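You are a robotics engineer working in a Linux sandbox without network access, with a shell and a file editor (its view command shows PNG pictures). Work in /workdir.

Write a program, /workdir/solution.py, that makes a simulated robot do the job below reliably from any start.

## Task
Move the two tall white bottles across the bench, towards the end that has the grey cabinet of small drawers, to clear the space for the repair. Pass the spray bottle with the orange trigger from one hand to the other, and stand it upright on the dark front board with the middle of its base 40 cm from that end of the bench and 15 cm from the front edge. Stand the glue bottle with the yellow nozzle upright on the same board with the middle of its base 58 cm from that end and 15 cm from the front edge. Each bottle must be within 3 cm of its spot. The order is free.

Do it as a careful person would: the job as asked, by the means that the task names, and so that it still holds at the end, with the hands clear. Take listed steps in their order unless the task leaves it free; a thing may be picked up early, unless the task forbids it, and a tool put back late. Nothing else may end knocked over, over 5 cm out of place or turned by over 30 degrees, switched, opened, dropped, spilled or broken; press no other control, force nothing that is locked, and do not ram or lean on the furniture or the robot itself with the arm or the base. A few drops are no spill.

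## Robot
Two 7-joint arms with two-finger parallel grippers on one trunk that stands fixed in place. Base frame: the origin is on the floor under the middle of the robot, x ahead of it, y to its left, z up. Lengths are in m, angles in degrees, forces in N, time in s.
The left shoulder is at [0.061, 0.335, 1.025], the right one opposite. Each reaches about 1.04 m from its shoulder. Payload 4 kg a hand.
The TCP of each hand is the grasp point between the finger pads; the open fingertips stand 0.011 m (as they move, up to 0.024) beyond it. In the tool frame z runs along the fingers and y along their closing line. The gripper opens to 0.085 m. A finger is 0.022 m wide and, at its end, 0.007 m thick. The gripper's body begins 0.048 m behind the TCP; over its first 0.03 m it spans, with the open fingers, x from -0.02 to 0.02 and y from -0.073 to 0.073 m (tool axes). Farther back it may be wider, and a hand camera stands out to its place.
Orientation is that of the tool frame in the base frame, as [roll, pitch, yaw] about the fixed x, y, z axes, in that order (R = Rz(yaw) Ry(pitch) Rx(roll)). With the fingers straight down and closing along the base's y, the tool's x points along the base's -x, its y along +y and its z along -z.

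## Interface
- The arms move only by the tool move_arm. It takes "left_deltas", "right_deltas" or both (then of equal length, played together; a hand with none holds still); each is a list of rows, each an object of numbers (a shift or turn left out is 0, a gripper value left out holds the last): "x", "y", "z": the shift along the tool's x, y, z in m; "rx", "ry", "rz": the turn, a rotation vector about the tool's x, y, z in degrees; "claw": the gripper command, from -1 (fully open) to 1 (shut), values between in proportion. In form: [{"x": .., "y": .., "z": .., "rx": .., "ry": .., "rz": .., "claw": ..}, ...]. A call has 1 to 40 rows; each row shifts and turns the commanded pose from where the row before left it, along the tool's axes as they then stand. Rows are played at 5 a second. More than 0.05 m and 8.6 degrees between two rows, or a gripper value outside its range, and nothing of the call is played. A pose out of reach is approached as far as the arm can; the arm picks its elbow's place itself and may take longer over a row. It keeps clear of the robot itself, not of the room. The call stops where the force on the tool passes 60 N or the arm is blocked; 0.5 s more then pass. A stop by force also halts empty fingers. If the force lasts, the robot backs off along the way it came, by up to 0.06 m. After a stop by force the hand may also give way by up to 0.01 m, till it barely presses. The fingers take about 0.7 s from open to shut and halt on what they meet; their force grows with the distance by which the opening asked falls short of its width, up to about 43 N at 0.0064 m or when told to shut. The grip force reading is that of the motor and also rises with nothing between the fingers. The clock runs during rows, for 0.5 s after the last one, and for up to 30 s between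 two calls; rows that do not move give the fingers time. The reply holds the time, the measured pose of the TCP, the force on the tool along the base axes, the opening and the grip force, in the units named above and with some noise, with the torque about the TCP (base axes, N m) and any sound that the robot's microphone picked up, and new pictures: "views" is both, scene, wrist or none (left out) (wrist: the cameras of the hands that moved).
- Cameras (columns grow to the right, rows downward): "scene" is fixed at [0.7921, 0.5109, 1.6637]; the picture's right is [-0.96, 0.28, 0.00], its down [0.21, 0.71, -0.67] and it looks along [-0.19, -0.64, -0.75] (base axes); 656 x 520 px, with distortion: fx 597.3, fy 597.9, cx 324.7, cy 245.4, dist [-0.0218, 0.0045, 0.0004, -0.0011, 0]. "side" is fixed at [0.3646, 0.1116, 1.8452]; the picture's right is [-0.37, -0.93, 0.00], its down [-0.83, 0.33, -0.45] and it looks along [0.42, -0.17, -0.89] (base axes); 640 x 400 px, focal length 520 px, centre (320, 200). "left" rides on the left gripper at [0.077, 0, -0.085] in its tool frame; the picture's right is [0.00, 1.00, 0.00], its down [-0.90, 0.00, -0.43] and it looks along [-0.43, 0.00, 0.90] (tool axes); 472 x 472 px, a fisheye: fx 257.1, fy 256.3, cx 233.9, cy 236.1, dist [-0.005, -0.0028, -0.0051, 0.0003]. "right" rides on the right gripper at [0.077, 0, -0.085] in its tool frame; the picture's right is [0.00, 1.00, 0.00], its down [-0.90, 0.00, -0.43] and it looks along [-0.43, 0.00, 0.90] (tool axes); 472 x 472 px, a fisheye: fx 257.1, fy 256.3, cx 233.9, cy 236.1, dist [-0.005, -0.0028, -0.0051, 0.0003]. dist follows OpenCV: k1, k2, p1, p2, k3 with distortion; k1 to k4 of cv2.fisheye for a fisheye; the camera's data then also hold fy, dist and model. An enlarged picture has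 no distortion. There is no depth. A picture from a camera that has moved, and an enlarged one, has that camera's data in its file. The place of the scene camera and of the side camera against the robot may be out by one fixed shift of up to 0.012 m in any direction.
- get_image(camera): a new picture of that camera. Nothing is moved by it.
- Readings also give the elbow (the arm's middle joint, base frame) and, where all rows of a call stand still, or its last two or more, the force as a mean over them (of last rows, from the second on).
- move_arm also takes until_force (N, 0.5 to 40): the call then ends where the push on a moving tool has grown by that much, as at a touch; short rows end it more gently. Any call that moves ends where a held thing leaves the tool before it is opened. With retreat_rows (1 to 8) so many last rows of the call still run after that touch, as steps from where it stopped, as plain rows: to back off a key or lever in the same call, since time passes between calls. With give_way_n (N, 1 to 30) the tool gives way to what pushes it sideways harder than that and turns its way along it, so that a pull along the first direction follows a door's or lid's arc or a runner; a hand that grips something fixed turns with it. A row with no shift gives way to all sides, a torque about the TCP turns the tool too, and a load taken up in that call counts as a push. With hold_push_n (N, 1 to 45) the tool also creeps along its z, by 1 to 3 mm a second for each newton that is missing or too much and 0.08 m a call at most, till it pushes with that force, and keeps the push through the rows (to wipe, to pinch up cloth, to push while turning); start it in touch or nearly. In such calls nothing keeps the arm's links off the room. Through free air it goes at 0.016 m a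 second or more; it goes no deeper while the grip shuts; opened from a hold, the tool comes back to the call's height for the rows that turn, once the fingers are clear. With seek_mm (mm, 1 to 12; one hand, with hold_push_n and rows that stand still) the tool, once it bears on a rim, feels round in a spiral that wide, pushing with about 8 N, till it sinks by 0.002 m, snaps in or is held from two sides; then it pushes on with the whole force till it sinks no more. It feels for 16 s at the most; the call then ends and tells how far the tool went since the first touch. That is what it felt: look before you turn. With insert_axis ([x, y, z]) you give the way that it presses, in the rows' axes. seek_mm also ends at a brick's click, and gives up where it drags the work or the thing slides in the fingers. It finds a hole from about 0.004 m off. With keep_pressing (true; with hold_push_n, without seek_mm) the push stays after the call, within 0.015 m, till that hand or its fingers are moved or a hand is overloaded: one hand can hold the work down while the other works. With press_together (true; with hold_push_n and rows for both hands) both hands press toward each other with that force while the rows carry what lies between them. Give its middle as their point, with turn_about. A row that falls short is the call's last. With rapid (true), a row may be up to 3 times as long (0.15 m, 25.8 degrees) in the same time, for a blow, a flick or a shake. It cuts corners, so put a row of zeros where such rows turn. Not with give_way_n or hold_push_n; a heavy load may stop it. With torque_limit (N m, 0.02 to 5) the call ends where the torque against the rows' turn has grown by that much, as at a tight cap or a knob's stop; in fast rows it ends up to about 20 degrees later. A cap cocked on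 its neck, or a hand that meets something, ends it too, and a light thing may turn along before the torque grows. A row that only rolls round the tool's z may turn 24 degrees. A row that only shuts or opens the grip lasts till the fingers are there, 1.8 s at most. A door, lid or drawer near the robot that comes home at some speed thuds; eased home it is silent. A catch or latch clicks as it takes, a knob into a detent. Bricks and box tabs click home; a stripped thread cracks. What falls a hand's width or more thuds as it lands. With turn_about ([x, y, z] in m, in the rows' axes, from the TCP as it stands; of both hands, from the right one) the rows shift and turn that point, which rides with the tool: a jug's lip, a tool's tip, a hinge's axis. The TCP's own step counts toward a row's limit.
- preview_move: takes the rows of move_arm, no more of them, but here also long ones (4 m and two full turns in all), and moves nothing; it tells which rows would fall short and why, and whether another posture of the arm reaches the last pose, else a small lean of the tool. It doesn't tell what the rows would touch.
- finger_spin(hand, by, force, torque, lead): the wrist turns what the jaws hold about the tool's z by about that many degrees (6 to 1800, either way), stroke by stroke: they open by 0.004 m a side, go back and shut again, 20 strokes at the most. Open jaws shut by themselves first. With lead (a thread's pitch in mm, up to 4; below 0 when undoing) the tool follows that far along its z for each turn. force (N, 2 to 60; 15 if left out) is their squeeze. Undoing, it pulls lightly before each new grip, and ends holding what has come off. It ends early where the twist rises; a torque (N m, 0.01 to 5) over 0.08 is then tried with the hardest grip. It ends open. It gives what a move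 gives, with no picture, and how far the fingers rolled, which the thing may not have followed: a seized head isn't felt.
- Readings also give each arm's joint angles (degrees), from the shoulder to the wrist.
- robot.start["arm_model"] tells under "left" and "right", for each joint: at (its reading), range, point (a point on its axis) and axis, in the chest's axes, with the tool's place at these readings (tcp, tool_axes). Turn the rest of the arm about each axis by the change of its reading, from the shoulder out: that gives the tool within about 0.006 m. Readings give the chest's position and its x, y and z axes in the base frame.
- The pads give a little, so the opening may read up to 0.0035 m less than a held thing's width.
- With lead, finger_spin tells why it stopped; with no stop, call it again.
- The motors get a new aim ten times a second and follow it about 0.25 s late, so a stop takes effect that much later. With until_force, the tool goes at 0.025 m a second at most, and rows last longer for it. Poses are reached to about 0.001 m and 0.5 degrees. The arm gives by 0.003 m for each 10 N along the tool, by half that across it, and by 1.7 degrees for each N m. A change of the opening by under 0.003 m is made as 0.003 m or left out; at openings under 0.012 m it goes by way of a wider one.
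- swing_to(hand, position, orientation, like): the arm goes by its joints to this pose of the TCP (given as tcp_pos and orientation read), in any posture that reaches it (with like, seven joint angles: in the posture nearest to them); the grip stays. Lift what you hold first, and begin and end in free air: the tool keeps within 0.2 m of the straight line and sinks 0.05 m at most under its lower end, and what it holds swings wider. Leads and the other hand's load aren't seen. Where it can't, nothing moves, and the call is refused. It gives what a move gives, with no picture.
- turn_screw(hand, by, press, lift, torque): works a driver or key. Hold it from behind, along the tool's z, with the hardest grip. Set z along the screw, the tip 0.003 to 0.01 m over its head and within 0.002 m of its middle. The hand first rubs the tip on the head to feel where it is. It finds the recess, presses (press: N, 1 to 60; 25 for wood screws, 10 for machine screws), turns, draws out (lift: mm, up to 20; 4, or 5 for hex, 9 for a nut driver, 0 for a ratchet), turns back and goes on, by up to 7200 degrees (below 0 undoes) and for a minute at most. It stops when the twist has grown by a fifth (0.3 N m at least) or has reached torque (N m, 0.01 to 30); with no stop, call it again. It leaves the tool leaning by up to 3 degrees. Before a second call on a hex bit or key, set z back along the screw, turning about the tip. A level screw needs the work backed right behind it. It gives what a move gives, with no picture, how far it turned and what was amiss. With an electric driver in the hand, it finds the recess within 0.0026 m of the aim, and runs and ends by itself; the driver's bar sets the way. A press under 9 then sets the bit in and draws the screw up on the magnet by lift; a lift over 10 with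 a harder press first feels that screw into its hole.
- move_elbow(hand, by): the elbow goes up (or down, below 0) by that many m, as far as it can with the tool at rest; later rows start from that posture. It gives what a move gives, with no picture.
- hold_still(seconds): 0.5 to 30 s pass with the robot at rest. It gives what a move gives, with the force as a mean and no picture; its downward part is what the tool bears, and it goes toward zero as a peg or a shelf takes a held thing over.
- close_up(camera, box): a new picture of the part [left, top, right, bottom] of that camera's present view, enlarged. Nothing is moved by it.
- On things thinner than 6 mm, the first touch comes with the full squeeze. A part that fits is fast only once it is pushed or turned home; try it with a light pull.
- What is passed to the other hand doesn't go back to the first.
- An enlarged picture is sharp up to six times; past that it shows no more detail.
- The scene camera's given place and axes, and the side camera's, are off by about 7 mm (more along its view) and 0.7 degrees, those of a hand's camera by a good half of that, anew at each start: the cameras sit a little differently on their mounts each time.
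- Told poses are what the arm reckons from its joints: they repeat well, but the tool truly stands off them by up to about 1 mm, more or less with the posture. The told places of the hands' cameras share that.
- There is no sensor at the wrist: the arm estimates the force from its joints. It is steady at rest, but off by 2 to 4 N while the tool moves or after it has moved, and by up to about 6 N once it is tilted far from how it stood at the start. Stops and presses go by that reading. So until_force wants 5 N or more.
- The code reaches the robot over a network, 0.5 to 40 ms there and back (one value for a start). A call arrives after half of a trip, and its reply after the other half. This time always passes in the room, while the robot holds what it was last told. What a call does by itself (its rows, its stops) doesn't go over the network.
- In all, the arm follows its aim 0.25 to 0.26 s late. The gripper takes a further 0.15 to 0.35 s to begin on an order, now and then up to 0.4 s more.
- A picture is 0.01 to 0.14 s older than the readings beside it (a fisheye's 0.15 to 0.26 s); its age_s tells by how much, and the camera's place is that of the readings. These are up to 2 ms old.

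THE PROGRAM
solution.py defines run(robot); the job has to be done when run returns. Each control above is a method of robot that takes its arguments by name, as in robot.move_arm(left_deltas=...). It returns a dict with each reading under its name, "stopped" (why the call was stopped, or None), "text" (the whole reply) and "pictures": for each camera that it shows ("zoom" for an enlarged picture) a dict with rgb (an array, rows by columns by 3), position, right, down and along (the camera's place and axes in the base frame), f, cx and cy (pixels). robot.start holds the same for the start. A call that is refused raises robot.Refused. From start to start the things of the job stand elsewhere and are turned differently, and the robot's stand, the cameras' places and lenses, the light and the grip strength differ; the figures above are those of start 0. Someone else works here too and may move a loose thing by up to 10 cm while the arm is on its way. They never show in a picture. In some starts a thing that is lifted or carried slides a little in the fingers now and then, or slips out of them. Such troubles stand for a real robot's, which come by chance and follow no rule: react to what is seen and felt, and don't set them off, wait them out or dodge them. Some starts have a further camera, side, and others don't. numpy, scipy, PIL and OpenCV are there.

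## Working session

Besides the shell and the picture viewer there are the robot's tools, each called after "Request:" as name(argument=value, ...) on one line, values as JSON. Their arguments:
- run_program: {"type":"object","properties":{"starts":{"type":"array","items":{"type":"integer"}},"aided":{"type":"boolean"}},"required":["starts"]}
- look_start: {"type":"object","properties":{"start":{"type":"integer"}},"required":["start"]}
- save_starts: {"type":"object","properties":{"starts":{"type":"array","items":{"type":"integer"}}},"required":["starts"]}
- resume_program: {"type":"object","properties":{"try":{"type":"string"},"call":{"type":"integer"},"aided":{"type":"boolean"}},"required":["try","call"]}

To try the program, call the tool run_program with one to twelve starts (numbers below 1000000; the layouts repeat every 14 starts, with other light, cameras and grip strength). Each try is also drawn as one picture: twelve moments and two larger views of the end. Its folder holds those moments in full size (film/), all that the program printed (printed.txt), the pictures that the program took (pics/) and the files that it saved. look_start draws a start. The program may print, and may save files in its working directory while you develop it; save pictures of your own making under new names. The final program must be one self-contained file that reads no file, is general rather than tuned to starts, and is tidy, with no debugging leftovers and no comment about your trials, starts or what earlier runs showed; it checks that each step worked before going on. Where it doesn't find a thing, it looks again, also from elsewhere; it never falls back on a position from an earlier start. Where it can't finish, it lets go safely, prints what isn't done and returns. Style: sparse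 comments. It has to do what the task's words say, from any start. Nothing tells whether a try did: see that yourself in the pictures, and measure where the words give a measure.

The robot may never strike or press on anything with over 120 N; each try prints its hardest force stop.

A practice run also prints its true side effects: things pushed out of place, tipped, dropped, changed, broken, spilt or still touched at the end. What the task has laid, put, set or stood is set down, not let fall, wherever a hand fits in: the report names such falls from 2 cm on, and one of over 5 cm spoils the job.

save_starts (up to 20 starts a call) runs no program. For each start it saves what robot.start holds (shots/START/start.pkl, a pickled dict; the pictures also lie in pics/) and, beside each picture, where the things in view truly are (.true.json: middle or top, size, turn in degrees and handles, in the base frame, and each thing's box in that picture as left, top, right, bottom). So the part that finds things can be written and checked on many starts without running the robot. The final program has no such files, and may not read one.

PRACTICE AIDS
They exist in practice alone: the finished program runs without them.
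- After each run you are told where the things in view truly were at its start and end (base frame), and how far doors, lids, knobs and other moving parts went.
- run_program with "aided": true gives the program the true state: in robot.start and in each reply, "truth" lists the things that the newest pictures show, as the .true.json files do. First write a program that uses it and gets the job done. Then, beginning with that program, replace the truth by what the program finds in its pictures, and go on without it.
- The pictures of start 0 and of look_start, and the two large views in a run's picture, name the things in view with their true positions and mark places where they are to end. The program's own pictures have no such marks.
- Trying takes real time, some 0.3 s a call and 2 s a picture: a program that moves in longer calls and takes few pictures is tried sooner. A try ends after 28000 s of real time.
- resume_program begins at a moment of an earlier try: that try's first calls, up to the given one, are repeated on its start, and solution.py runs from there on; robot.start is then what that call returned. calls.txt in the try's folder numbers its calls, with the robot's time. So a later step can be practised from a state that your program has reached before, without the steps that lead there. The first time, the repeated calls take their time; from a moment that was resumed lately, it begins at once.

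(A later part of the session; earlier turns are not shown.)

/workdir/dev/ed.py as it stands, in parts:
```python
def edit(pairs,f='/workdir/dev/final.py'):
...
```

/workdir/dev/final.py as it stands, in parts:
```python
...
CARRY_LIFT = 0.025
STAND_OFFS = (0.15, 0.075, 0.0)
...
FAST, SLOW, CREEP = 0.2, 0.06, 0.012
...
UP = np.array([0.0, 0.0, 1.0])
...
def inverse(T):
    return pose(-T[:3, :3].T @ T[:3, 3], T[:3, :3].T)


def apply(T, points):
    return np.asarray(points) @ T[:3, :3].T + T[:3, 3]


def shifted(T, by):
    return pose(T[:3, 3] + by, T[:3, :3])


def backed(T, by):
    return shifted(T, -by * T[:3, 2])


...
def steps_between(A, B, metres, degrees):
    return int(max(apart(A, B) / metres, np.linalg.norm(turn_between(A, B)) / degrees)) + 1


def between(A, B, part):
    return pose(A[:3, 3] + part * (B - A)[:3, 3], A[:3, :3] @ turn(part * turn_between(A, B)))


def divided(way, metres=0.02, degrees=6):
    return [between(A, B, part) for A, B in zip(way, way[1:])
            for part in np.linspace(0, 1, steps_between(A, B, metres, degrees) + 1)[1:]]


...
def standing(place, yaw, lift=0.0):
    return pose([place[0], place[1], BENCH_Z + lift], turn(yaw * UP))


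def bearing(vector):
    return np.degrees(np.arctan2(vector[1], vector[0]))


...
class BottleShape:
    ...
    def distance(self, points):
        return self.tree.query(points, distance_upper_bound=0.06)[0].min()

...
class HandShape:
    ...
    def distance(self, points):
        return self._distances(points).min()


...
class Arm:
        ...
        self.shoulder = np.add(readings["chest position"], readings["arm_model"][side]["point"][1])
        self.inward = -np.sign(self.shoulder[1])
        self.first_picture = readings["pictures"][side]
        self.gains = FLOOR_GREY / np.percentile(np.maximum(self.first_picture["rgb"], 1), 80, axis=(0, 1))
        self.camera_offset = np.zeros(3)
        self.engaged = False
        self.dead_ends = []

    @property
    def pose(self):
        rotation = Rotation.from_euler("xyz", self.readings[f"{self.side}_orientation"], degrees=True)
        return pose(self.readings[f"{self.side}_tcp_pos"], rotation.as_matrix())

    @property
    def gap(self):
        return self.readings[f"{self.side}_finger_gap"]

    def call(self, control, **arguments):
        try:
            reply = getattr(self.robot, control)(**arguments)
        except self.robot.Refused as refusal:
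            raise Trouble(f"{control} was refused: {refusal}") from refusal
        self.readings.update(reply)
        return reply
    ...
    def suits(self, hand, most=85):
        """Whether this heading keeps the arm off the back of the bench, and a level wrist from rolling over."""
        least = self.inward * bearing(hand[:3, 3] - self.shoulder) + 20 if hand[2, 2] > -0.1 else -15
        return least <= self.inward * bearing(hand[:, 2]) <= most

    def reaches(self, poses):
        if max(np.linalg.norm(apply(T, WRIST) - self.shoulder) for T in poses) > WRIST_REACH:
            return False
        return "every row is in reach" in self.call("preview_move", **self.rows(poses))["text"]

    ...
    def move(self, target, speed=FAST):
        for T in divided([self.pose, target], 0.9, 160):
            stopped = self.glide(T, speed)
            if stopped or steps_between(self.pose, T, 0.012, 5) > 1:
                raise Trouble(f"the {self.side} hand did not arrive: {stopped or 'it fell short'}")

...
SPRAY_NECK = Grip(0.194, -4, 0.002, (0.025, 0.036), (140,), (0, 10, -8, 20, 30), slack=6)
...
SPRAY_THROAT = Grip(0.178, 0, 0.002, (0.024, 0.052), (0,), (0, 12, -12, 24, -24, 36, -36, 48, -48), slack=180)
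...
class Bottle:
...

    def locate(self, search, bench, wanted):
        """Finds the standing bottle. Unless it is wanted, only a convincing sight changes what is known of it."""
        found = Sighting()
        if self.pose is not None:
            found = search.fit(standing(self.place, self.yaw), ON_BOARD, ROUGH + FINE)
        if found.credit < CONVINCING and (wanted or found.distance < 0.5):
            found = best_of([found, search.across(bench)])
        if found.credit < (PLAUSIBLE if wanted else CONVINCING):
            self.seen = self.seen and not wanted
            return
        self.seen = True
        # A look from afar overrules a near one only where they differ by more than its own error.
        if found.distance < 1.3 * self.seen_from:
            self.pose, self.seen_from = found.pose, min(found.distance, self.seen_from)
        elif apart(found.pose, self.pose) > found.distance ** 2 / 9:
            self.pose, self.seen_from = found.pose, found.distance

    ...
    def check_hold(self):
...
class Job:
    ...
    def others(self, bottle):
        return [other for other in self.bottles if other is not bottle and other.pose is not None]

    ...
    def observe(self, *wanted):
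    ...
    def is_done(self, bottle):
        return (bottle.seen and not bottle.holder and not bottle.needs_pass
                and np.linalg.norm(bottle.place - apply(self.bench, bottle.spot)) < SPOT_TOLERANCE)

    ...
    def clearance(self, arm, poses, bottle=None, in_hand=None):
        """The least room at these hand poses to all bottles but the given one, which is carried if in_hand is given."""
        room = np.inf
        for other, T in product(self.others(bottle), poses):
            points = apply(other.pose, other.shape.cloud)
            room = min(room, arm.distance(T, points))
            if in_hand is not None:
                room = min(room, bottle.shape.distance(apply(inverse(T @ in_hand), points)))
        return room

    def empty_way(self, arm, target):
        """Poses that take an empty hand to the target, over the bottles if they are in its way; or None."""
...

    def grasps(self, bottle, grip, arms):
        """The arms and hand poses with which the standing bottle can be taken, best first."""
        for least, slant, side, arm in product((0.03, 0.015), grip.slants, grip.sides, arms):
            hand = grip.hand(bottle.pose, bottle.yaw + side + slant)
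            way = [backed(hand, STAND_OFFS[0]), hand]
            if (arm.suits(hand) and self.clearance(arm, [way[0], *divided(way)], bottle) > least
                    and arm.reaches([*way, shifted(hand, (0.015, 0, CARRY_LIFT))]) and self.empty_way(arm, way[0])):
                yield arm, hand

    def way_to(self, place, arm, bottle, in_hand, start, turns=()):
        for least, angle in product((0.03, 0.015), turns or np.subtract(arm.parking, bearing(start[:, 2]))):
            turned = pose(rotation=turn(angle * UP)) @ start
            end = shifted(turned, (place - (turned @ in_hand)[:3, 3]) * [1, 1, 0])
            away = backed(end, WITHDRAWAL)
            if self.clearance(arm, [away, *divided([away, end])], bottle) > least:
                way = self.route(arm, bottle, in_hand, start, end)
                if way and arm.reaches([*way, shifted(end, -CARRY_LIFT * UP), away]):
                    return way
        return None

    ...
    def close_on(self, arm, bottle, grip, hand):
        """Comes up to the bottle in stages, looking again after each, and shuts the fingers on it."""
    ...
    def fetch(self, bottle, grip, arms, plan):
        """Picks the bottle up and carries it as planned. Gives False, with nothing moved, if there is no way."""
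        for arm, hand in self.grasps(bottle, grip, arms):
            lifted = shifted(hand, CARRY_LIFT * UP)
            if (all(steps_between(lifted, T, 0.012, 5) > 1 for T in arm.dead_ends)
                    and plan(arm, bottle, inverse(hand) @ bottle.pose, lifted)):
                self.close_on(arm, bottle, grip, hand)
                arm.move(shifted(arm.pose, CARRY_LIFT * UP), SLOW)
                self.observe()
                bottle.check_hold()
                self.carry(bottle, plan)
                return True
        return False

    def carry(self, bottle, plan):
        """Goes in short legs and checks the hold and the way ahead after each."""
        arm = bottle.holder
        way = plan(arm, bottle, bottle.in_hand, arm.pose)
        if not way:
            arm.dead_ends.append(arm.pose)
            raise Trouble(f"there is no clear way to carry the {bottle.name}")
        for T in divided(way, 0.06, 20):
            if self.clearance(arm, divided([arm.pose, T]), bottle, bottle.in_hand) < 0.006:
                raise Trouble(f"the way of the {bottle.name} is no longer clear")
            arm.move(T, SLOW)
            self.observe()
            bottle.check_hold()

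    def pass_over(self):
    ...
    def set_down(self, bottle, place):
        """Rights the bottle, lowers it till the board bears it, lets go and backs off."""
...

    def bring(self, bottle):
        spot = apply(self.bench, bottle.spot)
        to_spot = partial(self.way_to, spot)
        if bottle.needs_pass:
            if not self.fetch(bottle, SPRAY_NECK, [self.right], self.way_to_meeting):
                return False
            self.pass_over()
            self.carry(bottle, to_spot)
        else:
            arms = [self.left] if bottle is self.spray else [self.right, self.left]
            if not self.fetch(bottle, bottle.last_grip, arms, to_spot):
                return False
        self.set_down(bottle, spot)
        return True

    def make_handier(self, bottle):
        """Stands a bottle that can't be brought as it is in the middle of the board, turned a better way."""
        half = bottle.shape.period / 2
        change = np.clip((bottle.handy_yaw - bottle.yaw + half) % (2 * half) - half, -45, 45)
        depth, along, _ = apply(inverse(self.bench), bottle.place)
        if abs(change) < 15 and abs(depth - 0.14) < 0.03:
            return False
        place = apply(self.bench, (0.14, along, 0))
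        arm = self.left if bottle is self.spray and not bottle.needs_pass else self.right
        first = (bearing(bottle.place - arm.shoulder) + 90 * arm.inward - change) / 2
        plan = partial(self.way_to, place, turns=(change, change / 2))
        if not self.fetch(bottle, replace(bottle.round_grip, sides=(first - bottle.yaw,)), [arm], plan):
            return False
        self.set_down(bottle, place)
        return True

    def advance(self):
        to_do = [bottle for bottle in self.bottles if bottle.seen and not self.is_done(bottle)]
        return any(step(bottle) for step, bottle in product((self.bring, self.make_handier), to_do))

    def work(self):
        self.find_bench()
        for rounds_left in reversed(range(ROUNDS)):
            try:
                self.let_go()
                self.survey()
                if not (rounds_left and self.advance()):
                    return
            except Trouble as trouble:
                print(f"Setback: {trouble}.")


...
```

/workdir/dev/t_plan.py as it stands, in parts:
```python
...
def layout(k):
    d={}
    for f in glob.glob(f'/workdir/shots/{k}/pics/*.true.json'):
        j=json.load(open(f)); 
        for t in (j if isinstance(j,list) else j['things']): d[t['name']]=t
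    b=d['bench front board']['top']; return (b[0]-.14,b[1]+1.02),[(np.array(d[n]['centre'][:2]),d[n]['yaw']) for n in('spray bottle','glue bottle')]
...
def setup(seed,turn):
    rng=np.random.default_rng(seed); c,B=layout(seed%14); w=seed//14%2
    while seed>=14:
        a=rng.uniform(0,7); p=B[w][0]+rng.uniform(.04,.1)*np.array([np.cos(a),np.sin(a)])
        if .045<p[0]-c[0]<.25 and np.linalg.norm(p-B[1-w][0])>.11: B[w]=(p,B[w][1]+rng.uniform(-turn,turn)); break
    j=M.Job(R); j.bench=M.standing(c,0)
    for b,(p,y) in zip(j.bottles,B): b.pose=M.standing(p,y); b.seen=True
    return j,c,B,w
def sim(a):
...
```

```bash
cd /workdir/dev && cat t_plan.py; cat harness3.py; cat wrap.py; cat ed.py; ls /workdir /workdir/dev
```

```text
import os; os.environ['OMP_NUM_THREADS']=os.environ['OPENBLAS_NUM_THREADS']='1'
from show import *; import json, multiprocessing as mp, collections
S0=pickle.load(open('/workdir/shots/0/start.pkl','rb'))
def layout(k):
    d={}
    for f in glob.glob(f'/workdir/shots/{k}/pics/*.true.json'):
        j=json.load(open(f)); 
        for t in (j if isinstance(j,list) else j['things']): d[t['name']]=t
    b=d['bench front board']['top']; return (b[0]-.14,b[1]+1.02),[(np.array(d[n]['centre'][:2]),d[n]['yaw']) for n in('spray bottle','glue bottle')]
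class R: start=S0
M.Arm.reaches=lambda self,poses:max(np.linalg.norm(M.apply(T,M.WRIST)-self.shoulder) for T in poses)<=M.WRIST_REACH
def setup(seed,turn):
    rng=np.random.default_rng(seed); c,B=layout(seed%14); w=seed//14%2
    while seed>=14:
        a=rng.uniform(0,7); p=B[w][0]+rng.uniform(.04,.1)*np.array([np.cos(a),np.sin(a)])
        if .045<p[0]-c[0]<.25 and np.linalg.norm(p-B[1-w][0])>.11: B[w]=(p,B[w][1]+rng.uniform(-turn,turn)); break
    j=M.Job(R); j.bench=M.standing(c,0)
    for b,(p,y) in zip(j.bottles,B): b.pose=M.standing(p,y); b.seen=True
    return j,c,B,w
def sim(a):
    j,c,B,w=setup(*a); log=[]
    def put(arm,T):
        arm.readings[arm.side+'_tcp_pos']=T[:3,3]; arm.readings[arm.side+'_orientation']=M.Rotation.from_matrix(T[:3,:3]).as_euler('xyz',degrees=True)
        for b in j.bottles:
            if b.holder is arm: b.pose=T@b.in_hand
    for arm in j.arms:
        arm.glide=lambda T,s,arm=arm,**k:put(arm,T); put(arm,arm.watch)
        def claw(cmd,arm=arm):
            z=arm.pose[2,3]; arm.readings[arm.side+'_finger_gap']=.085 if cmd<0 else .03 if arm.pose[2,2]>.03 else .042
            if cmd>0: log.append(f'{arm.side[0]}{z-.85:.2f}')
        arm.claw=claw
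    j.observe=lambda *a:None; j.find_bench=lambda:None
    M.print=lambda s:log.append(s[9:].replace('there is no clear way to','NW')); t=time.time()
    try: j.work()
    except M.Trouble as e: log.append('STOP '+str(e))
    return all(map(j.is_done,j.bottles)),a[0],'sg'[w],np.round(c,2),*[(p-[c[0],0],round(y)) for p,y in B],log[:8],round(time.time()-t)
if __name__=='__main__':
    import warnings; warnings.simplefilter('ignore')
    with mp.Pool() as pool: Rr=pool.map(sim,[(s,int(sys.argv[2])) for s in range(int(sys.argv[1]))],2)
    bad=[r for r in Rr if not r[0]]; print(len(bad),'of',len(Rr),'fail; max time',max(r[-1] for r in Rr))
    for r in bad[:int(sys.argv[3]) if len(sys.argv)>3 else 25]: print(*r[1:4],*r[4],*r[5],*r[6:])
_KEYS = {(0.4404, 0.1339, 1.0958, 257.1): 202, (0.3637, 0.0954, 1.1979, 257.1): 203, (0.43, 0.163, 1.1323, 257.1): 204, (0.3379, 0.1654, 1.18, 257.1): 205, (0.3565, 0.1204, 1.1869, 257.1): 206, (0.4182, 0.1913, 1.1236, 257.1): 207, (0.3408, 0.159, 1.1877, 257.1): 208, (0.4171, 0.1933, 1.1288, 257.1): 209, (0.4405, 0.1313, 1.1375, 257.1): 210, (0.3417, 0.1576, 1.1795, 257.1): 211, (0.3546, 0.1251, 1.1659, 257.1): 212, (0.4349, 0.1508, 1.1425, 257.1): 213, (0.4398, 0.1368, 1.0958, 257.1): 214, (0.4275, 0.1696, 1.0957, 257.1): 215, (0.3478, 0.1427, 1.1921, 257.1): 216, (0.4417, 0.1273, 1.0958, 257.1): 217, (0.4444, 0.1181, 1.1185, 257.1): 218, (0.3469, 0.1453, 1.1796, 257.1): 219, (0.3679, 0.078, 1.1997, 257.1): 220, (0.3306, 0.1795, 1.1952, 257.1): 221, (0.3539, 0.1271, 1.1997, 257.1): 222, (0.4316, 0.1589, 1.129, 257.1): 223, (0.4422, 0.1262, 1.0956, 257.1): 224, (0.4302, 0.1623, 1.1481, 257.1): 225, (0.4346, 0.1519, 1.0961, 257.1): 226, (0.3331, 0.1754, 1.2179, 257.1): 227, (0.4367, 0.141, 1.1164, 257.1): 228, (0.4138, 0.2002, 1.1506, 257.1):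 229}

_fb = Job.find_bench
def _h(self):
    s0 = self.left.robot.start
    k = _KEYS[tuple(s0['left_tcp_pos']) + (round(s0['pictures']['left']['f'], 1),)]
    _fb(self)
    sp = self.spray
    try:
        self.survey()
        for arm, hand in self.grasps(sp, SPRAY_NECK, [self.right]):
            way = self.way_to_meeting(arm, sp, inverse(hand) @ sp.pose, shifted(hand, CARRY_LIFT * UP))
            if way: break
        grip = replace(SPRAY_NECK, short=-0.02)
        self.close_on(arm, sp, grip, backed(hand, -0.022)); arm.move(shifted(arm.pose, CARRY_LIFT * UP), SLOW)
        legs = divided(way, 0.06, 20)
        for T in legs[:[1, len(legs) // 2, len(legs)][k % 3]]:
            arm.move(T, SLOW); self.observe()
    except Trouble as t: print('Setback in harness', t)
    print('HARNESS DONE')
Job.find_bench = _h


# ================= dev wrapper
import contextlib, traceback, pickle, time
np.set_printoptions(precision=3, suppress=True, linewidth=200)
_S = []; _TR = {}
_call = Arm.call
def _c(self, control, **a):
    rep = _call(self, control, **a)
    for t in rep.get('truth') or []: _TR[t['name']] = t
    r = self.readings; h = self.side
    if control in ('move_arm', 'swing_to', 'hold_still'):
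        T = self.pose
        print(f"{r['t']:.1f} {h[0].upper()} {control[:5]}", T[:3, 3], round(bearing(T[:, 2])), round(-np.degrees(np.arcsin(T[2, 2]))), 'F', r[h + '_contact_force'], 'gap', self.gap, r[h+'_gripper_force'], np.round(r[h + '_joint angles']).astype(int), (rep.get('stopped') or '')[:90])
    if control == 'preview_move' and 'every row' not in rep['text']: print('   preview', h, rep['text'][:150].replace('\n', ' '))
    if control == 'get_image':
        p = dict(rep['pictures'][h]); p['rgb'] = cv2.imencode('.jpg', p['rgb'], [1, 96])[1]
        _S.append(dict(p, cam=h, off=self.camera_offset, hand=self.pose, gap=self.gap, truth=rep.get('truth'), t=r['t']))
    return rep
Arm.call = _c
_last = {}
_fit = Search.fit
def _f(self, T, fr, sp):
    s = _fit(self, T, fr, sp)
    if sp[-1] < 1: _last.setdefault(id(self.shape), []).append(round(float(s.credit), 2))
    return s
Search.fit = _f
_obs = Job.observe
def _o(self, *a, **k):
    _last.clear(); [_TR.pop(b.name, 0) for b in self.bottles]; t0 = time.process_time(); _obs(self, *a, **k)
    _S[-1]['est'] = [b.pose for b in self.bottles]; _S[-1]['bench'] = self.bench
    for b in self.bottles:
        t = _TR.get(b.name); s = f"      OBS{len(_S)} {b.name[:4]} {'seen' if b.seen else 'UNSEEN'} {b.holder.side if b.holder else '-'} {_last.get(id(b.shape))}"
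        if b.pose is not None:
            s += f" {b.place} yaw {b.yaw:.0f} tilt {tilt(b.pose):.1f}"
            if b.holder: s += f" rel {apply(b.in_hand, b.grip.height*UP)}"
            if t: s += f" ERR {((apply(b.pose, b.shape.middle) - t['centre']) * 1000).round(0)} {(b.yaw - t['yaw'] + 90) % 180 - 90:.0f} ttilt {t['tilt']} foot {t['foot_top_z'][0]}"
        print(s, f"{time.process_time()-t0:.1f}s")
Job.observe = _o
def _trace(name):
    f = getattr(Job, name)
    def g(self, *a, **k):
        print('>>', name, *[getattr(x, 'name', None) or getattr(x, 'side', None) or (x if np.isscalar(x) else '') for x in a])
        out = f(self, *a, **k)
        if name == 'find_bench':
            t = _TR.get('bench front board')
            print('BENCH', self.bench[:3, 3], round(bearing(self.bench[:, 0]), 2), t and np.add(t['top'], [-.14, 1.02, 0]), [x.camera_offset * 1000 for x in self.arms])
        return out
    setattr(Job, name, g)
for _n in ('find_bench', 'survey', 'make_handier', 'fetch', 'close_on', 'carry', 'pass_over', 'set_down', 'let_go'): _trace(_n)
_run = run
def run(robot):
    with open('log.txt', 'w') as f, contextlib.redirect_stdout(f):
        try: _run(robot)
        except Exception: print('CRASH'); traceback.print_exc(file=f)
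    pickle.dump(_S, open('shots.pkl', 'wb'))
    print(' | '.join(l.strip() for l in open('log.txt') if l.startswith(('Setback', 'Stopping', 'Not done', 'CRASH'))))
def edit(pairs,f='/workdir/dev/final.py'):
    s=open(f).read()
    for a,b in pairs:
        if isinstance(a,tuple):
            assert s.count(a[0])==1,a[0]; i=s.index(a[0]); j=s.index(a[1],i+1) if a[1] else len(s); s=s[:i]+b+s[j:]
        else:
            assert s.count(a)==1,(s.count(a),a); s=s.replace(a,b)
    open(f,'w').write(s)
/workdir:
__pycache__
dev
pics
runs
shots
solution.py
start0

/workdir/dev:
aided1.py
aided2.py
aided3.py
base.py
cal.pkl
cal2.pkl
cal3.pkl
cam.py
ds.py
dump.pkl
ed.py
final.py
final_v1.py
final_v2.py
final_v3.py
final_v4.py
final_v5.py
harness.py
harness2.py
harness3.py
kin.py
lg.sh
mos.py
p1_see.py
p2_cal.py
p3_find.py
rect.py
rect2.py
show.py
slides.py
stat.py
t_cal.py
t_corner.py
t_cred.py
t_dump.py
t_expo.py
t_expo2.py
t_f.py
t_f2.py
t_f3.py
t_false.py
t_find.py
t_held.py
t_hsv.py
t_marks.py
t_mount.py
t_plan.py
t_rob.py
t_sift.py
t_take.py
t_tune.py
t_view.py
wrap.py
```

```bash
cd /workdir/runs && ls | tail -20; d=$(ls -d 028*209* 2>/dev/null | head -1); echo $d; ls $d; grep -v "preview" $d/log.txt | tail -40 | cut -c1-220; grep BENCH $d/log.txt
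```

```text
026_start114
026_start115
026_start116
026_start117
026_start118
026_start119
026_start120
026_start121
027_start209
027_start211
027_start213
028_start202
028_start206
028_start207
028_start208
028_start209
028_start210
028_start211
028_start212
028_start213
028_start209
calls.txt
film
film.png
log.txt
pics
printed.txt
shots.pkl
solution.py
      OBS46 spra seen - [0.82] [0.627 0.131 0.85 ] yaw -124 tilt 0.0 ERR [-1. -4. -0.] -0 ttilt 0 foot 0.85 0.4s
      OBS46 glue seen - [0.83] [ 0.68  -0.039  0.85 ] yaw 155 tilt 0.0 ERR [ 1. -0.  0.] 1 ttilt 0 foot 0.85 0.4s
98.4 R move_ [ 0.679 -0.04   0.985] 35 10 F [0.1, -2.4, 3.9] gap 0.0301 31.0 [  35   45   26  119 -158   69  157] 
99.7 R move_ [ 0.679 -0.04   1.009] 35 10 F [1.0, -0.8, -2.8] gap 0.0288 29.1 [  36   41   26  119 -156   65  155] 
      OBS48 spra seen - [0.77] [0.627 0.131 0.85 ] yaw -124 tilt 0.0 ERR [-1. -4. -0.] 0 ttilt 0 foot 0.85 0.5s
      OBS48 glue seen right [0.69] [ 0.68  -0.04   0.874] yaw 169 tilt 0.0 rel [-0.001  0.     0.001] ERR [ 1. -1. -0.] 14 ttilt 0 foot 0.873 0.5s
>> carry glue bottle 
101.6 R move_ [ 0.68  -0.04   1.009] 50 10 F [0.2, -0.4, -2.5] gap 0.0288 28.2 [  25   44   26  111 -132   73  147] 
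      OBS50 spra seen - [0.72] [0.628 0.131 0.85 ] yaw -123 tilt 0.0 ERR [-0. -4. -1.] 1 ttilt 0 foot 0.85 1.6s
      OBS50 glue seen right [0.57, 0.56] [ 0.678 -0.041  0.873] yaw -176 tilt 1.4 rel [-0.002  0.     0.002] ERR [-0. -1.  0.] 14 ttilt 0 foot 0.873 1.6s
104.5 R move_ [ 0.68  -0.04   1.009] 65 9 F [0.2, 0.0, -2.1] gap 0.0288 28.4 [  17   49   26   98 -115   82  140] 
      OBS52 spra seen - [0.75] [0.628 0.131 0.85 ] yaw -123 tilt 0.0 ERR [-0. -4. -1.] 1 ttilt 0 foot 0.85 1.6s
      OBS52 glue seen right [0.49, 0.51] [ 0.678 -0.035  0.873] yaw -146 tilt 2.0 rel [-0.002 -0.     0.002] ERR [-0.  2.  0.] 29 ttilt 1 foot 0.873 1.6s
108.2 R move_ [ 0.68  -0.039  1.01 ] 80 10 F [0.3, 1.3, -1.7] gap 0.0288 28.4 [  12   55   25   80 -102   91  131] 
      OBS54 spra seen - [0.76] [0.627 0.132 0.85 ] yaw -123 tilt 0.0 ERR [-1. -3. -1.] 1 ttilt 0 foot 0.85 1.6s
      OBS54 glue seen right [0.55, 0.55] [ 0.676 -0.028  0.875] yaw -140 tilt 4.2 rel [-0.001 -0.001  0.002] ERR [-1.  5. -0.] 20 ttilt 0 foot 0.874 1.6s
>> set_down glue bottle 
111.3 R move_ [ 0.684 -0.047  0.995] 80 11 F [0.3, 1.8, 0.2] gap 0.0288 28.4 [  12   56   25   80 -102   91  132] 
113.8 R move_ [ 0.684 -0.046  0.986] 80 11 F [0.1, -0.5, 7.0] gap 0.0288 28.8 [  12   57   25   80 -102   91  133] 
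      OBS56 spra seen - [0.75] [0.627 0.132 0.85 ] yaw -123 tilt 0.0 ERR [-1. -3. -1.] 1 ttilt 0 foot 0.85 1.5s
      OBS56 glue seen right [0.51, 0.51] [ 0.682 -0.037  0.851] yaw -138 tilt 3.2 rel [-0.001 -0.     0.002] ERR [-1.  5.  0.] 22 ttilt 1 foot 0.85 1.5s
117.9 R move_ [ 0.684 -0.046  0.987] 80 11 F [0.8, 0.3, 2.0] gap 0.0851 0.1 [  12   57   25   80 -102   91  133] 
120.2 R move_ [ 0.663 -0.163  1.004] 80 11 F [2.0, 1.4, 1.5] gap 0.0851 0.1 [  1  55  28  81 -95 102 135] 
121.3 R hold_ [ 0.663 -0.162  1.004] 80 11 F [2.1, 1.4, 1.4] gap 0.0851 0.0 [  1  55  28  81 -95 102 135] 
122.4 R hold_ [ 0.663 -0.162  1.004] 80 11 F [2.0, 1.4, 1.5] gap 0.0851 0.0 [  1  55  28  81 -95 102 135] 
123.5 R hold_ [ 0.663 -0.162  1.004] 80 11 F [1.9, 1.3, 1.5] gap 0.0851 0.1 [  1  55  28  81 -95 102 135] 
      OBS58 spra seen - [0.74] [0.627 0.132 0.85 ] yaw -123 tilt 0.0 ERR [-1. -3. -1.] 1 ttilt 0 foot 0.85 0.4s
      OBS58 glue seen - [0.89] [ 0.685 -0.048  0.85 ] yaw -159 tilt 0.0 ERR [0. 0. 0.] 1 ttilt 0 foot 0.85 0.4s
>> let_go
>> survey
128.2 R move_ [ 0.56  -0.459  1.202] 38 22 F [1.5, 0.2, 0.8] gap 0.0851 0.0 [-11  20  51  96 -81  95 112] 
      OBS60 spra seen - [0.73] [0.627 0.132 0.85 ] yaw -123 tilt 0.0 ERR [-1. -3. -1.] 1 ttilt 0 foot 0.85 0.4s
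      OBS60 glue seen - [0.87] [ 0.685 -0.048  0.85 ] yaw -159 tilt 0.0 ERR [0. 0. 0.] 1 ttilt 0 foot 0.85 0.4s
>> fetch spray bottle   
>> fetch glue bottle   
>> make_handier spray bottle
>> fetch spray bottle   
>> make_handier glue bottle
Not done: the spray bottle is not seen standing on its spot and has not been passed from hand to hand.
Not done: the glue bottle is not seen standing on its spot.
BENCH [0.541 0.729 0.85 ] -0.0 [0.54 0.73 0.85] [array([ 3.3, -4.4,  0.9]), array([-0.2,  6. ,  6.7])]
```

```bash
cd /workdir/dev && time python t_plan.py 98 20
```

```text
0 of 98 fail; max time 152
real	5m52.384s
user	11m7.823s
sys	0m0.229s
```

```bash
cd /workdir/dev && cat > t_209.py <<'EOF'
from t_plan import *
import t_plan
def setup2(seed,turn):
    j=M.Job(R); c=(0.541,0.729); j.bench=M.standing(c,0)
    B=[(np.array([0.627,0.132]),-123),(np.array([0.68,-0.039]),155)]
    for b,(p,y) in zip(j.bottles,B): b.pose=M.standing(p,y); b.seen=True
    return j,c,B,0
j,c,B,w=setup2(0,0)
for arm in j.arms:
    T=arm.watch
    arm.readings[arm.side+'_tcp_pos']=T[:3,3]; arm.readings[arm.side+'_orientation']=M.Rotation.from_matrix(T[:3,:3]).as_euler('xyz',degrees=True)
b=j.spray
for arm in j.arms:
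    print(arm.side,'bearing',M.bearing(b.place-arm.shoulder))
    for h in range(-100,101,10):
        hand=M.SPRAY_THROAT.hand(b.pose,h); way=[M.backed(hand,.15),hand]
        if arm.suits(hand,95): print(h,arm.suits(hand),round(j.clearance(arm,[way[0],*M.divided(way)],b),3),arm.reaches(way),bool(j.empty_way(arm,way[0])))
EOF
python t_209.py
```

```text
left bearing -19.73580687387992
-90 False 0.15 True True
-80 True 0.157 True True
-70 True 0.159 True True
-60 True 0.152 True True
-50 True 0.143 True True
-40 True 0.135 True True
right bearing 39.33045791121289
60 True 0.046 True True
70 True 0.025 True True
80 True 0.003 True True
90 False 0.0 True True
```

```bash
cd /workdir/dev && cp final.py final_v6.py && python - <<'EOF'
from ed import edit
edit([
("""        else:
            arms = [self.left] if bottle is self.spray else [self.right, self.left]
            if not self.fetch(bottle, bottle.last_grip, arms, to_spot):
                return False
        self.set_down(bottle, spot)
""","""        elif not self.fetch(bottle, bottle.last_grip, self.arms_for(bottle), to_spot):
            return False
        self.set_down(bottle, spot)
"""),
(("        arm = self.left if bottle is self.spray and not bottle.needs_pass else self.right\n","    def advance(self):"),
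"""        plan = partial(self.way_to, place, turns=(change, change / 2))
        for arm in self.arms_for(bottle):
            first = (bearing(bottle.place - arm.shoulder) + 90 * arm.inward - change) / 2
            if self.fetch(bottle, replace(bottle.round_grip, sides=(first - bottle.yaw,)), [arm], plan):
                self.set_down(bottle, place)
                return True
        return False

"""),
("""    def grasps(self, bottle, grip, arms):
""","""    def arms_for(self, bottle):
        \"\"\"Once passed, the spray bottle doesn't go back to the right hand.\"\"\"
        return [self.left] if bottle is self.spray and not bottle.needs_pass else [self.right, self.left]

    def grasps(self, bottle, grip, arms):
"""),
])
EOF
cat > t_plan2.py <<'EOF'
import t_plan
from t_plan import *
def setup2(seed,turn):
    rng=np.random.default_rng(seed); c,B=layout(seed%14)
    if seed==0:
        c=(0.541,0.729); B=[(np.array([0.627,0.132]),-123),(np.array([0.68,-0.039]),155)]
    while seed:
        p=np.array([c[0]+rng.uniform(.05,.18), rng.uniform(B[0][0][1],.25) if seed%2 else rng.uniform(.08,.25)])
        if np.linalg.norm(p-B[1][0])>.1: B[0]=(p,-80+rng.uniform(-turn,turn)); break
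    j=M.Job(R); j.bench=M.standing(c,0)
    for b,(p,y) in zip(j.bottles,B): b.pose=M.standing(p,y); b.seen=True
    return j,c,B,0
t_plan.setup=setup2
if __name__=='__main__':
    import warnings; warnings.simplefilter('ignore')
    seeds=range(int(sys.argv[1])) if ',' not in sys.argv[1] else [int(x) for x in sys.argv[1].split(',') if x]
    with mp.Pool() as pool: Rr=pool.map(sim,[(s,int(sys.argv[2])) for s in seeds],1)
    bad=[r for r in Rr if not r[0]]; print(len(bad),'of',len(Rr),'fail; max time',max(r[-1] for r in Rr))
    for r in Rr[:1]+bad: print(*r[0:4],*r[4],*r[5],*r[6:])
EOF
time timeout 570 python t_plan2.py 60 50
```

```text
10 of 60 fail; max time 14
False 0 s [0.54 0.73] [0.09 0.13] -123 [ 0.14 -0.04] 155 ['l0.18', 'r0.13', 'r0.13'] 7
False 0 s [0.54 0.73] [0.09 0.13] -123 [ 0.14 -0.04] 155 ['l0.18', 'r0.13', 'r0.13'] 7
False 4 s [0.59 0.68] [0.17 0.17] -32 [ 0.11 -0.1 ] -137 ['r0.07'] 14
False 31 s [0.59 0.68] [0.14 0.01] -62 [ 0.17 -0.09] 148 ['l0.18', 'r0.13', 'r0.13', 'r0.13'] 6
False 33 s [0.59 0.68] [ 0.11 -0.01] -39 [ 0.13 -0.12] -122 ['l0.18', 'r0.13'] 3
False 34 s [0.54 0.68] [0.05 0.23] -106 [ 0.17 -0.12] 50 ['r0.07', 'l0.18'] 1
False 35 s [0.59 0.63] [0.17 0.21] -120 [ 0.18 -0.17] -86 ['l0.06', 'l0.18'] 0
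False 37 s [0.59 0.73] [0.14 0.07] -123 [ 0.16 -0.1 ] -113 ['l0.18', 'r0.13'] 4
False 41 s [0.54 0.73] [0.17 0.12] -117 [ 0.14 -0.04] -26 ['l0.18', 'r0.13', 'r0.13'] 6
False 42 s [0.64 0.63] [0.15 0.15] -44 [ 0.15 -0.18] 43 ['r0.07', 'l0.18', 'l0.17'] 2
False 46 s [0.59 0.68] [0.17 0.09] -103 [ 0.11 -0.1 ] -137 ['r0.13'] 4
real	0m50.859s
user	1m38.145s
sys	0m0.134s
```

```bash
cd /workdir/dev && python - <<'EOF'
from ed import edit
edit([
(("    def arms_for(self, bottle):\n","    def way_to(self, place"),
'''    def arms_for(self, bottle):
        """Once passed, the spray bottle doesn't go back to the right hand."""
        return [self.left] if bottle is self.spray and not bottle.needs_pass else [self.right, self.left]

    def means(self, bottle):
        """The grip, the arms and the plan with which a standing bottle gets on its way."""
        if bottle.needs_pass:
            return SPRAY_NECK, [self.right], self.way_to_meeting
        return bottle.last_grip, self.arms_for(bottle), partial(self.way_to, apply(self.bench, bottle.spot))

    def grasp(self, bottle, grip, arms, plan):
        """The best arm and hand pose with which the standing bottle can be taken and carried as planned; or None."""
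        for least, slant, side, arm in product((0.03, 0.015), grip.slants, grip.sides, arms):
            hand = grip.hand(bottle.pose, bottle.yaw + side + slant)
            before, lifted = backed(hand, STAND_OFFS[0]), shifted(hand, CARRY_LIFT * UP)
            if (arm.suits(hand) and all(steps_between(lifted, T, 0.012, 5) > 1 for T in arm.dead_ends)
                    and self.clearance(arm, [before, *divided([before, hand])], bottle) > least
                    and arm.reaches([before, hand, shifted(lifted, (0.015, 0, 0))]) and self.empty_way(arm, before)
                    and plan(arm, bottle, inverse(hand) @ bottle.pose, lifted)):
                return arm, hand
        return None

    def would_free(self, stuck, bottle, target):
        """Whether the stuck bottle could get on its way if the given one stood at the target."""
        actual, bottle.pose = bottle.pose, target
        try:
            return self.grasp(stuck, *self.means(stuck)) is not None
        finally:
            bottle.pose = actual

'''),
(("        for arm, hand in self.grasps(bottle, grip, arms):\n","    def carry(self"),
'''        choice = self.grasp(bottle, grip, arms, plan)
        if not choice:
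            return False
        arm, hand = choice
        self.close_on(arm, bottle, grip, hand)
        arm.move(shifted(arm.pose, CARRY_LIFT * UP), SLOW)
        self.observe()
        bottle.check_hold()
        self.carry(bottle, plan)
        return True

'''),
(("    def bring(self, bottle):\n","    def work(self):"),
'''    def bring(self, bottle):
        spot = apply(self.bench, bottle.spot)
        if not self.fetch(bottle, *self.means(bottle)):
            return False
        if bottle.needs_pass:
            self.pass_over()
            self.carry(bottle, partial(self.way_to, spot))
        self.set_down(bottle, spot)
        return True

    def shift(self, bottle, place):
        """Stands the bottle at another place, turned a handier way."""
        change = bottle.handy_turn
        plan = partial(self.way_to, place, turns=(change, change / 2))
        for arm in self.arms_for(bottle):
            first = (bearing(bottle.place - arm.shoulder) + 90 * arm.inward - change) / 2
            if self.fetch(bottle, replace(bottle.round_grip, sides=(first - bottle.yaw,)), [arm], plan):
                self.set_down(bottle, place)
                return True
        return False

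    def free(self, stuck):
        """Shifts whichever bottle keeps this one from being brought."""
        for step, bottle, depth in product((0, 0.1, -0.1, 0.2, -0.2), [stuck, *self.others(stuck)], (0.14, 0.07, 0.18)):
            place = apply(self.bench, (depth, apply(inverse(self.bench), bottle.place)[1] + step, 0))
            if (bottle.seen and all(np.linalg.norm(place - other.place) > 0.1 for other in self.others(bottle))
                    and self.would_free(stuck, bottle, standing(place, bottle.yaw + bottle.handy_turn))
                    and self.shift(bottle, place)):
                return True
        return False

    def straighten(self, bottle):
        """A first step for a bottle that is turned too far for one shift to free it."""
        along = apply(inverse(self.bench), bottle.place)[1]
        return abs(bottle.handy_turn) > 15 and self.shift(bottle, apply(self.bench, (0.14, along, 0)))

    def advance(self):
        to_do = [bottle for bottle in self.bottles if bottle.seen and not self.is_done(bottle)]
        return any(step(bottle) for step, bottle in product((self.bring, self.free, self.straighten), to_do))

'''),
('''    def locate(self, search, bench, wanted):
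''','''    @property
    def handy_turn(self):
        """As much of the turn to its handiest yaw as one grip allows."""
        half = self.shape.period / 2
        return np.clip((self.handy_yaw - self.yaw + half) % (2 * half) - half, -45, 45)

    def locate(self, search, bench, wanted):
'''),
])
EOF
time timeout 570 python t_plan2.py 60 50
```

```text
0 of 60 fail; max time 13
True 0 s [0.54 0.73] [0.09 0.13] -123 [ 0.14 -0.04] 155 ['r0.18', 'r0.19', 'l0.17', 'l0.06'] 2
real	0m41.244s
user	1m19.117s
sys	0m0.103s
```

```bash
cd /workdir/dev && time timeout 570 python t_plan2.py 240 70
```

```text
0 of 240 fail; max time 42
True 0 s [0.54 0.73] [0.09 0.13] -123 [ 0.14 -0.04] 155 ['r0.18', 'r0.19', 'l0.17', 'l0.06'] 2
real	3m23.008s
user	6m41.556s
sys	0m0.293s
```

```bash
cd /workdir/dev && time timeout 570 python t_plan.py 126 60
```

```text
0 of 126 fail; max time 151
real	8m14.108s
user	15m24.374s
sys	0m0.197s
```

```bash
cd /workdir/dev && python - <<'EOF'
from ed import edit
edit([
("""            if self.clearance(arm, [away, *divided([away, end])], bottle) > least:
""","""            if (self.clearance(arm, [end], bottle, in_hand) > 0.012
                    and self.clearance(arm, [away, *divided([away, end])], bottle) > least):
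"""),
])
EOF
sed -i "s/^    for r in bad\[:int/    print(sorted([(r[-1],r[1],r[-2]) for r in Rr])[-6:], [r[-1] for r in Rr[:14]])\n&/" t_plan.py; time timeout 570 python t_plan.py 126 180
```

```text
real	9m30.012s
user	0m0.264s
sys	0m0.061s
```

```bash
cd /workdir/dev; pgrep -af t_plan; cat > t_plan3.py <<'EOF'
from t_plan import *
import signal
def one(a):
    def h(*_): raise TimeoutError
    signal.signal(signal.SIGALRM,h); signal.alarm(int(sys.argv[3]))
    try: return sim(a)
    except TimeoutError:
        j,c,B,w=setup(*a); return None,a[0],'sg'[w],np.round(c,2),*[(p-[c[0],0],round(y)) for p,y in B],[],999
    finally: signal.alarm(0)
if __name__=='__main__':
    import warnings; warnings.simplefilter('ignore')
    n=0
    with mp.Pool() as pool:
        for r in pool.imap_unordered(one,[(s,int(sys.argv[2])) for s in range(int(sys.argv[1]))]):
            n+=bool(r[0])
            if not r[0] or r[-1]>15 or r[1]<14: print(*r[0:4],*r[4],*r[5],*r[6:],flush=True)
    print(n,'ok')
EOF
time timeout 560 python t_plan3.py 98 180 40
```

```text
True 1 s [0.64 0.73] [ 0.19 -0.22] -90 [ 0.17 -0.07] 50 ['r0.19', 'l0.17', 'r0.07'] 1
True 0 s [0.64 0.63] [ 0.19 -0.32] -90 [ 0.15 -0.18] 43 ['r0.19', 'l0.17', 'r0.07'] 1
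True 2 s [0.64 0.68] [ 0.21 -0.27] -90 [ 0.24 -0.16] 121 ['r0.19', 'l0.17', 'l0.07'] 1
True 3 s [0.59 0.68] [ 0.14 -0.2 ] -90 [ 0.17 -0.09] 148 ['r0.19', 'l0.17', 'l0.07'] 1
True 4 s [0.59 0.68] [ 0.14 -0.34] -90 [ 0.11 -0.1 ] -137 ['r0.19', 'l0.17', 'r0.07'] 1
True 5 s [0.59 0.68] [ 0.13 -0.36] -90 [ 0.13 -0.12] -122 ['r0.19', 'l0.17', 'r0.07'] 1
True 6 s [0.54 0.68] [ 0.17 -0.4 ] -90 [ 0.17 -0.12] 50 ['r0.19', 'l0.17', 'r0.07'] 1
True 7 s [0.59 0.63] [ 0.2  -0.45] -90 [ 0.18 -0.17] -86 ['r0.19', 'l0.17', 'l0.06'] 1
True 8 s [0.59 0.68] [ 0.22 -0.4 ] -90 [ 0.19 -0.13] 88 ['r0.19', 'l0.17', 'r0.07'] 1
True 9 s [0.59 0.73] [ 0.17 -0.29] -90 [ 0.16 -0.1 ] -113 ['r0.19', 'l0.17', 'r0.07'] 1
True 10 s [0.64 0.63] [ 0.21 -0.42] -90 [ 0.22 -0.21] -71 ['r0.19', 'l0.17', 'l0.07'] 1
True 11 s [0.54 0.68] [ 0.18 -0.25] -90 [ 0.15 -0.11] 5 ['r0.19', 'l0.17', 'r0.07'] 1
True 12 s [0.59 0.73] [ 0.14 -0.25] -90 [ 0.15 -0.12] -105 ['r0.19', 'l0.17', 'r0.07'] 1
True 13 s [0.54 0.73] [ 0.17 -0.31] -90 [ 0.14 -0.04] -26 ['r0.19', 'l0.17', 'l0.07'] 1
None 18 g [0.59 0.68] [ 0.14 -0.34] -90 [ 0.09 -0.06] 32 [] 999
None 28 s [0.64 0.63] [ 0.22 -0.35] -252 [ 0.15 -0.18] 43 [] 999
None 29 s [0.64 0.73] [ 0.14 -0.25] -223 [ 0.17 -0.07] 50 [] 999
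None 30 s [0.64 0.68] [ 0.14 -0.25] -180 [ 0.24 -0.16] 121 [] 999
True 32 s [0.59 0.68] [ 0.18 -0.27] -134 [ 0.11 -0.1 ] -137 ['r0.19', 'l0.17', 'r0.07'] 21
None 37 s [0.59 0.73] [ 0.18 -0.37] -245 [ 0.16 -0.1 ] -113 [] 999
None 45 g [0.59 0.68] [ 0.14 -0.2 ] -90 [ 0.09 -0.06] 194 [] 999
None 59 s [0.59 0.68] [ 0.09 -0.27] -228 [ 0.17 -0.09] 148 [] 999
None 60 s [0.59 0.68] [ 0.12 -0.31] -250 [ 0.11 -0.1 ] -137 [] 999
None 66 s [0.64 0.63] [ 0.12 -0.44] -233 [ 0.22 -0.21] -71 [] 999
None 70 g [0.64 0.63] [ 0.19 -0.32] -90 [ 0.08 -0.14] -21 [] 999
None 81 g [0.54 0.68] [ 0.18 -0.25] -90 [ 0.1 -0.1] 153 [] 999
None 87 s [0.59 0.68] [ 0.08 -0.26] -208 [ 0.17 -0.09] 148 [] 999
86 ok
real	5m11.104s
user	10m15.117s
sys	0m0.161s
```

```bash
cd /workdir/dev && cat > t_prof.py <<'EOF'
from t_plan import *
import cProfile,pstats,warnings; warnings.simplefilter('ignore')
p=cProfile.Profile(); r=p.runcall(sim,(int(sys.argv[1]),180)); print(r)
pstats.Stats(p).sort_stats('cumtime').print_stats(16)
EOF
(timeout 500 python t_prof.py 18 > /tmp/p18.txt 2>&1 &) ; timeout 500 python t_prof.py 30 > /tmp/p30.txt 2>&1; sleep 1; while pgrep -f "t_prof.py 18" >/dev/null; do sleep 3; done; cut -c1-260 /tmp/p18.txt | grep -v '^$'; cut -c1-260 /tmp/p30.txt | grep -v '^$'
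```

```text
(True, 18, 'g', array([0.59, 0.68]), (array([ 0.14, -0.34]), -90), (array([ 0.09, -0.06]), 32), ['r0.07', 'r0.19', 'l0.17'], 106)
         76042882 function calls (76042862 primitive calls) in 105.666 seconds
   Ordered by: cumulative time
   List reduced from 301 to 16 due to restriction <16>
   ncalls  tottime  percall  cumtime  percall filename:lineno(function)
        1    0.000    0.000  105.666  105.666 /workdir/dev/t_plan.py:20(sim)
        1    0.000    0.000  105.656  105.656 /workdir/dev/final.py:979(work)
        3    0.000    0.000  105.453   35.151 /workdir/dev/final.py:975(advance)
        6    0.000    0.000  105.453   17.576 /workdir/dev/final.py:977(<genexpr>)
        3    0.000    0.000  105.453   35.151 {built-in method builtins.any}
        3    0.000    0.000  105.453   35.151 /workdir/dev/final.py:939(bring)
        3    0.000    0.000  105.399   35.133 /workdir/dev/final.py:855(fetch)
       10    0.004    0.000  104.862   10.486 /workdir/dev/final.py:797(way_to_meeting)
        3    0.000    0.000  104.552   34.851 /workdir/dev/final.py:765(grasp)
      141    0.184    0.001  103.818    0.736 /workdir/dev/final.py:731(route)
     9810    1.027    0.000   81.038    0.008 /workdir/dev/final.py:709(clearance)
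   315808    0.753    0.000   57.797    0.000 /workdir/dev/final.py:527(distance)
   315808    0.180    0.000   28.580    0.000 /workdir/dev/final.py:214(distance)
   315808    3.814    0.000   27.885    0.000 /workdir/dev/final.py:205(_distances)
     9603    0.273    0.000   24.095    0.003 /workdir/dev/final.py:79(divided)
(True, 30, 's', array([0.64, 0.68]), (array([ 0.14, -0.25]), -180), (array([ 0.24, -0.16]), 121), ['l0.07', 'r0.18', 'r0.17', 'r0.19', 'l0.17'], 96)
         68230441 function calls (68230421 primitive calls) in 96.261 seconds
   Ordered by: cumulative time
   List reduced from 311 to 16 due to restriction <16>
   ncalls  tottime  percall  cumtime  percall filename:lineno(function)
        1    0.000    0.000   96.261   96.261 /workdir/dev/t_plan.py:20(sim)
        1    0.000    0.000   96.251   96.251 /workdir/dev/final.py:979(work)
        5    0.000    0.000   95.982   19.196 /workdir/dev/final.py:975(advance)
       12    0.000    0.000   95.982    7.999 /workdir/dev/final.py:977(<genexpr>)
        5    0.000    0.000   95.982   19.196 {built-in method builtins.any}
       21    0.001    0.000   94.904    4.519 /workdir/dev/final.py:765(grasp)
       14    0.006    0.000   94.855    6.775 /workdir/dev/final.py:797(way_to_meeting)
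        2    0.000    0.000   94.143   47.072 /workdir/dev/final.py:960(free)
       14    0.000    0.000   93.940    6.710 /workdir/dev/final.py:777(would_free)
      165    0.189    0.001   93.343    0.566 /workdir/dev/final.py:731(route)
    10430    0.948    0.000   73.431    0.007 /workdir/dev/final.py:709(clearance)
   282694    0.687    0.000   52.565    0.000 /workdir/dev/final.py:527(distance)
   282694    0.161    0.000   26.021    0.000 /workdir/dev/final.py:214(distance)
   282694    3.505    0.000   25.402    0.000 /workdir/dev/final.py:205(_distances)
     9957    0.260    0.000   22.224    0.002 /workdir/dev/final.py:79(divided)
```

```bash
cd /workdir/dev && python - <<'EOF'
from ed import edit
edit([
("""    return [between(A, B, part) for A, B in zip(way, way[1:])
            for part in np.linspace(0, 1, steps_between(A, B, metres, degrees) + 1)[1:]]
""","""    return (between(A, B, part) for A, B in zip(way, way[1:])
            for part in np.linspace(0, 1, steps_between(A, B, metres, degrees) + 1)[1:])
"""),
("""        for other, T in product(self.others(bottle), poses):
            points = apply(other.pose, other.shape.cloud)
            room = min(room, arm.distance(T, points))
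            if in_hand is not None:
                room = min(room, bottle.shape.distance(apply(inverse(T @ in_hand), points)))
        return room
""","""        clouds = [apply(other.pose, other.shape.cloud) for other in self.others(bottle)]
        for T in poses:
            for points in clouds:
                room = min(room, arm.distance(T, points))
                if in_hand is not None:
                    room = min(room, bottle.shape.distance(apply(inverse(T @ in_hand), points)))
            if room < 0.004:
                return 0.0
        return room
"""),
])
EOF
grep -n "divided(" final.py | cut -c1-150; grep -n "clearance(" final.py | cut -c1-150
```

```text
79:def divided(way, metres=0.02, degrees=6):
495:        for T in divided([self.pose, target], 0.9, 160):
728:        rooms = [min(enough, self.clearance(arm, divided([start, *way]))) for way in ways]
753:                room = min(room, self.clearance(arm, divided(way), bottle, in_hand))
774:                    and self.clearance(arm, [before, *divided([before, hand])], bottle) > least
794:                    and self.clearance(arm, [away, *divided([away, end])], bottle) > least):
806:            if (self.clearance(arm, divided([end, away]), bottle) > 0.025
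819:                    and self.clearance(self.left, divided(way), self.spray) > least and self.left.reaches(way)):
847:            if self.clearance(arm, divided([arm.pose, hand]), bottle) < 0.008:
878:        for T in divided(way, 0.06, 20):
879:            if self.clearance(arm, divided([arm.pose, T]), bottle, bottle.in_hand) < 0.006:
709:    def clearance(self, arm, poses, bottle=None, in_hand=None):
727:        enough = min(0.04, self.clearance(arm, [start, target]) - 0.003)
728:        rooms = [min(enough, self.clearance(arm, divided([start, *way]))) for way in ways]
753:                room = min(room, self.clearance(arm, divided(way), bottle, in_hand))
774:                    and self.clearance(arm, [before, *divided([before, hand])], bottle) > least
793:            if (self.clearance(arm, [end], bottle, in_hand) > 0.012
794:                    and self.clearance(arm, [away, *divided([away, end])], bottle) > least):
806:            if (self.clearance(arm, divided([end, away]), bottle) > 0.025
807:                    and self.clearance(arm, [end], bottle, in_hand) > 0.05):
819:                    and self.clearance(self.left, divided(way), self.spray) > least and self.left.reaches(way)):
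847:            if self.clearance(arm, divided([arm.pose, hand]), bottle) < 0.008:
879:            if self.clearance(arm, divided([arm.pose, T]), bottle, bottle.in_hand) < 0.006:
```

```bash
cd /workdir/dev && time timeout 570 python t_plan3.py 98 180 150 | grep -v "^True [0-9] \|^True 1[0-3] "
```

```text
True 18 g [0.59 0.68] [ 0.14 -0.34] -90 [ 0.09 -0.06] 32 ['r0.07', 'r0.19', 'l0.17'] 37
True 28 s [0.64 0.63] [ 0.22 -0.35] -252 [ 0.15 -0.18] 43 ['r0.07', 'r0.18', 'r0.17', 'r0.17', 'r0.19', 'l0.17'] 73
True 30 s [0.64 0.68] [ 0.14 -0.25] -180 [ 0.24 -0.16] 121 ['l0.07', 'r0.18', 'r0.17', 'r0.19', 'l0.17'] 48
True 29 s [0.64 0.73] [ 0.14 -0.25] -223 [ 0.17 -0.07] 50 ['r0.07', 'r0.18', 'r0.17', 'r0.17', 'r0.17', 'r0.19', 'l0.17'] 131
True 37 s [0.59 0.73] [ 0.18 -0.37] -245 [ 0.16 -0.1 ] -113 ['r0.07', 'r0.18', 'r0.17', 'r0.17', 'r0.19', 'l0.17'] 40
True 45 g [0.59 0.68] [ 0.14 -0.2 ] -90 [ 0.09 -0.06] 194 ['r0.07', 'r0.19', 'l0.17'] 28
True 60 s [0.59 0.68] [ 0.12 -0.31] -250 [ 0.11 -0.1 ] -137 ['r0.07', 'r0.18', 'r0.17', 'r0.17', 'r0.19', 'l0.17'] 52
True 59 s [0.59 0.68] [ 0.09 -0.27] -228 [ 0.17 -0.09] 148 ['l0.07', 'r0.18', 'r0.17', 'r0.17', 'r0.17', 'r0.19', 'l0.17'] 84
True 70 g [0.64 0.63] [ 0.19 -0.32] -90 [ 0.08 -0.14] -21 ['l0.07', 'r0.19', 'l0.17'] 26
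True 81 g [0.54 0.68] [ 0.18 -0.25] -90 [ 0.1 -0.1] 153 ['r0.19', 'l0.17', 'l0.07'] 18
True 87 s [0.59 0.68] [ 0.08 -0.26] -208 [ 0.17 -0.09] 148 ['l0.07', 'r0.18', 'r0.17', 'r0.17', 'r0.19', 'l0.17'] 38
True 66 s [0.64 0.63] [ 0.12 -0.44] -233 [ 0.22 -0.21] -71 ['l0.07', 'r0.18', 'r0.17', 'r0.17', 'r0.17', 'r0.19', 'l0.17'] 136
98 ok
real	6m51.881s
user	13m33.425s
sys	0m0.182s
```

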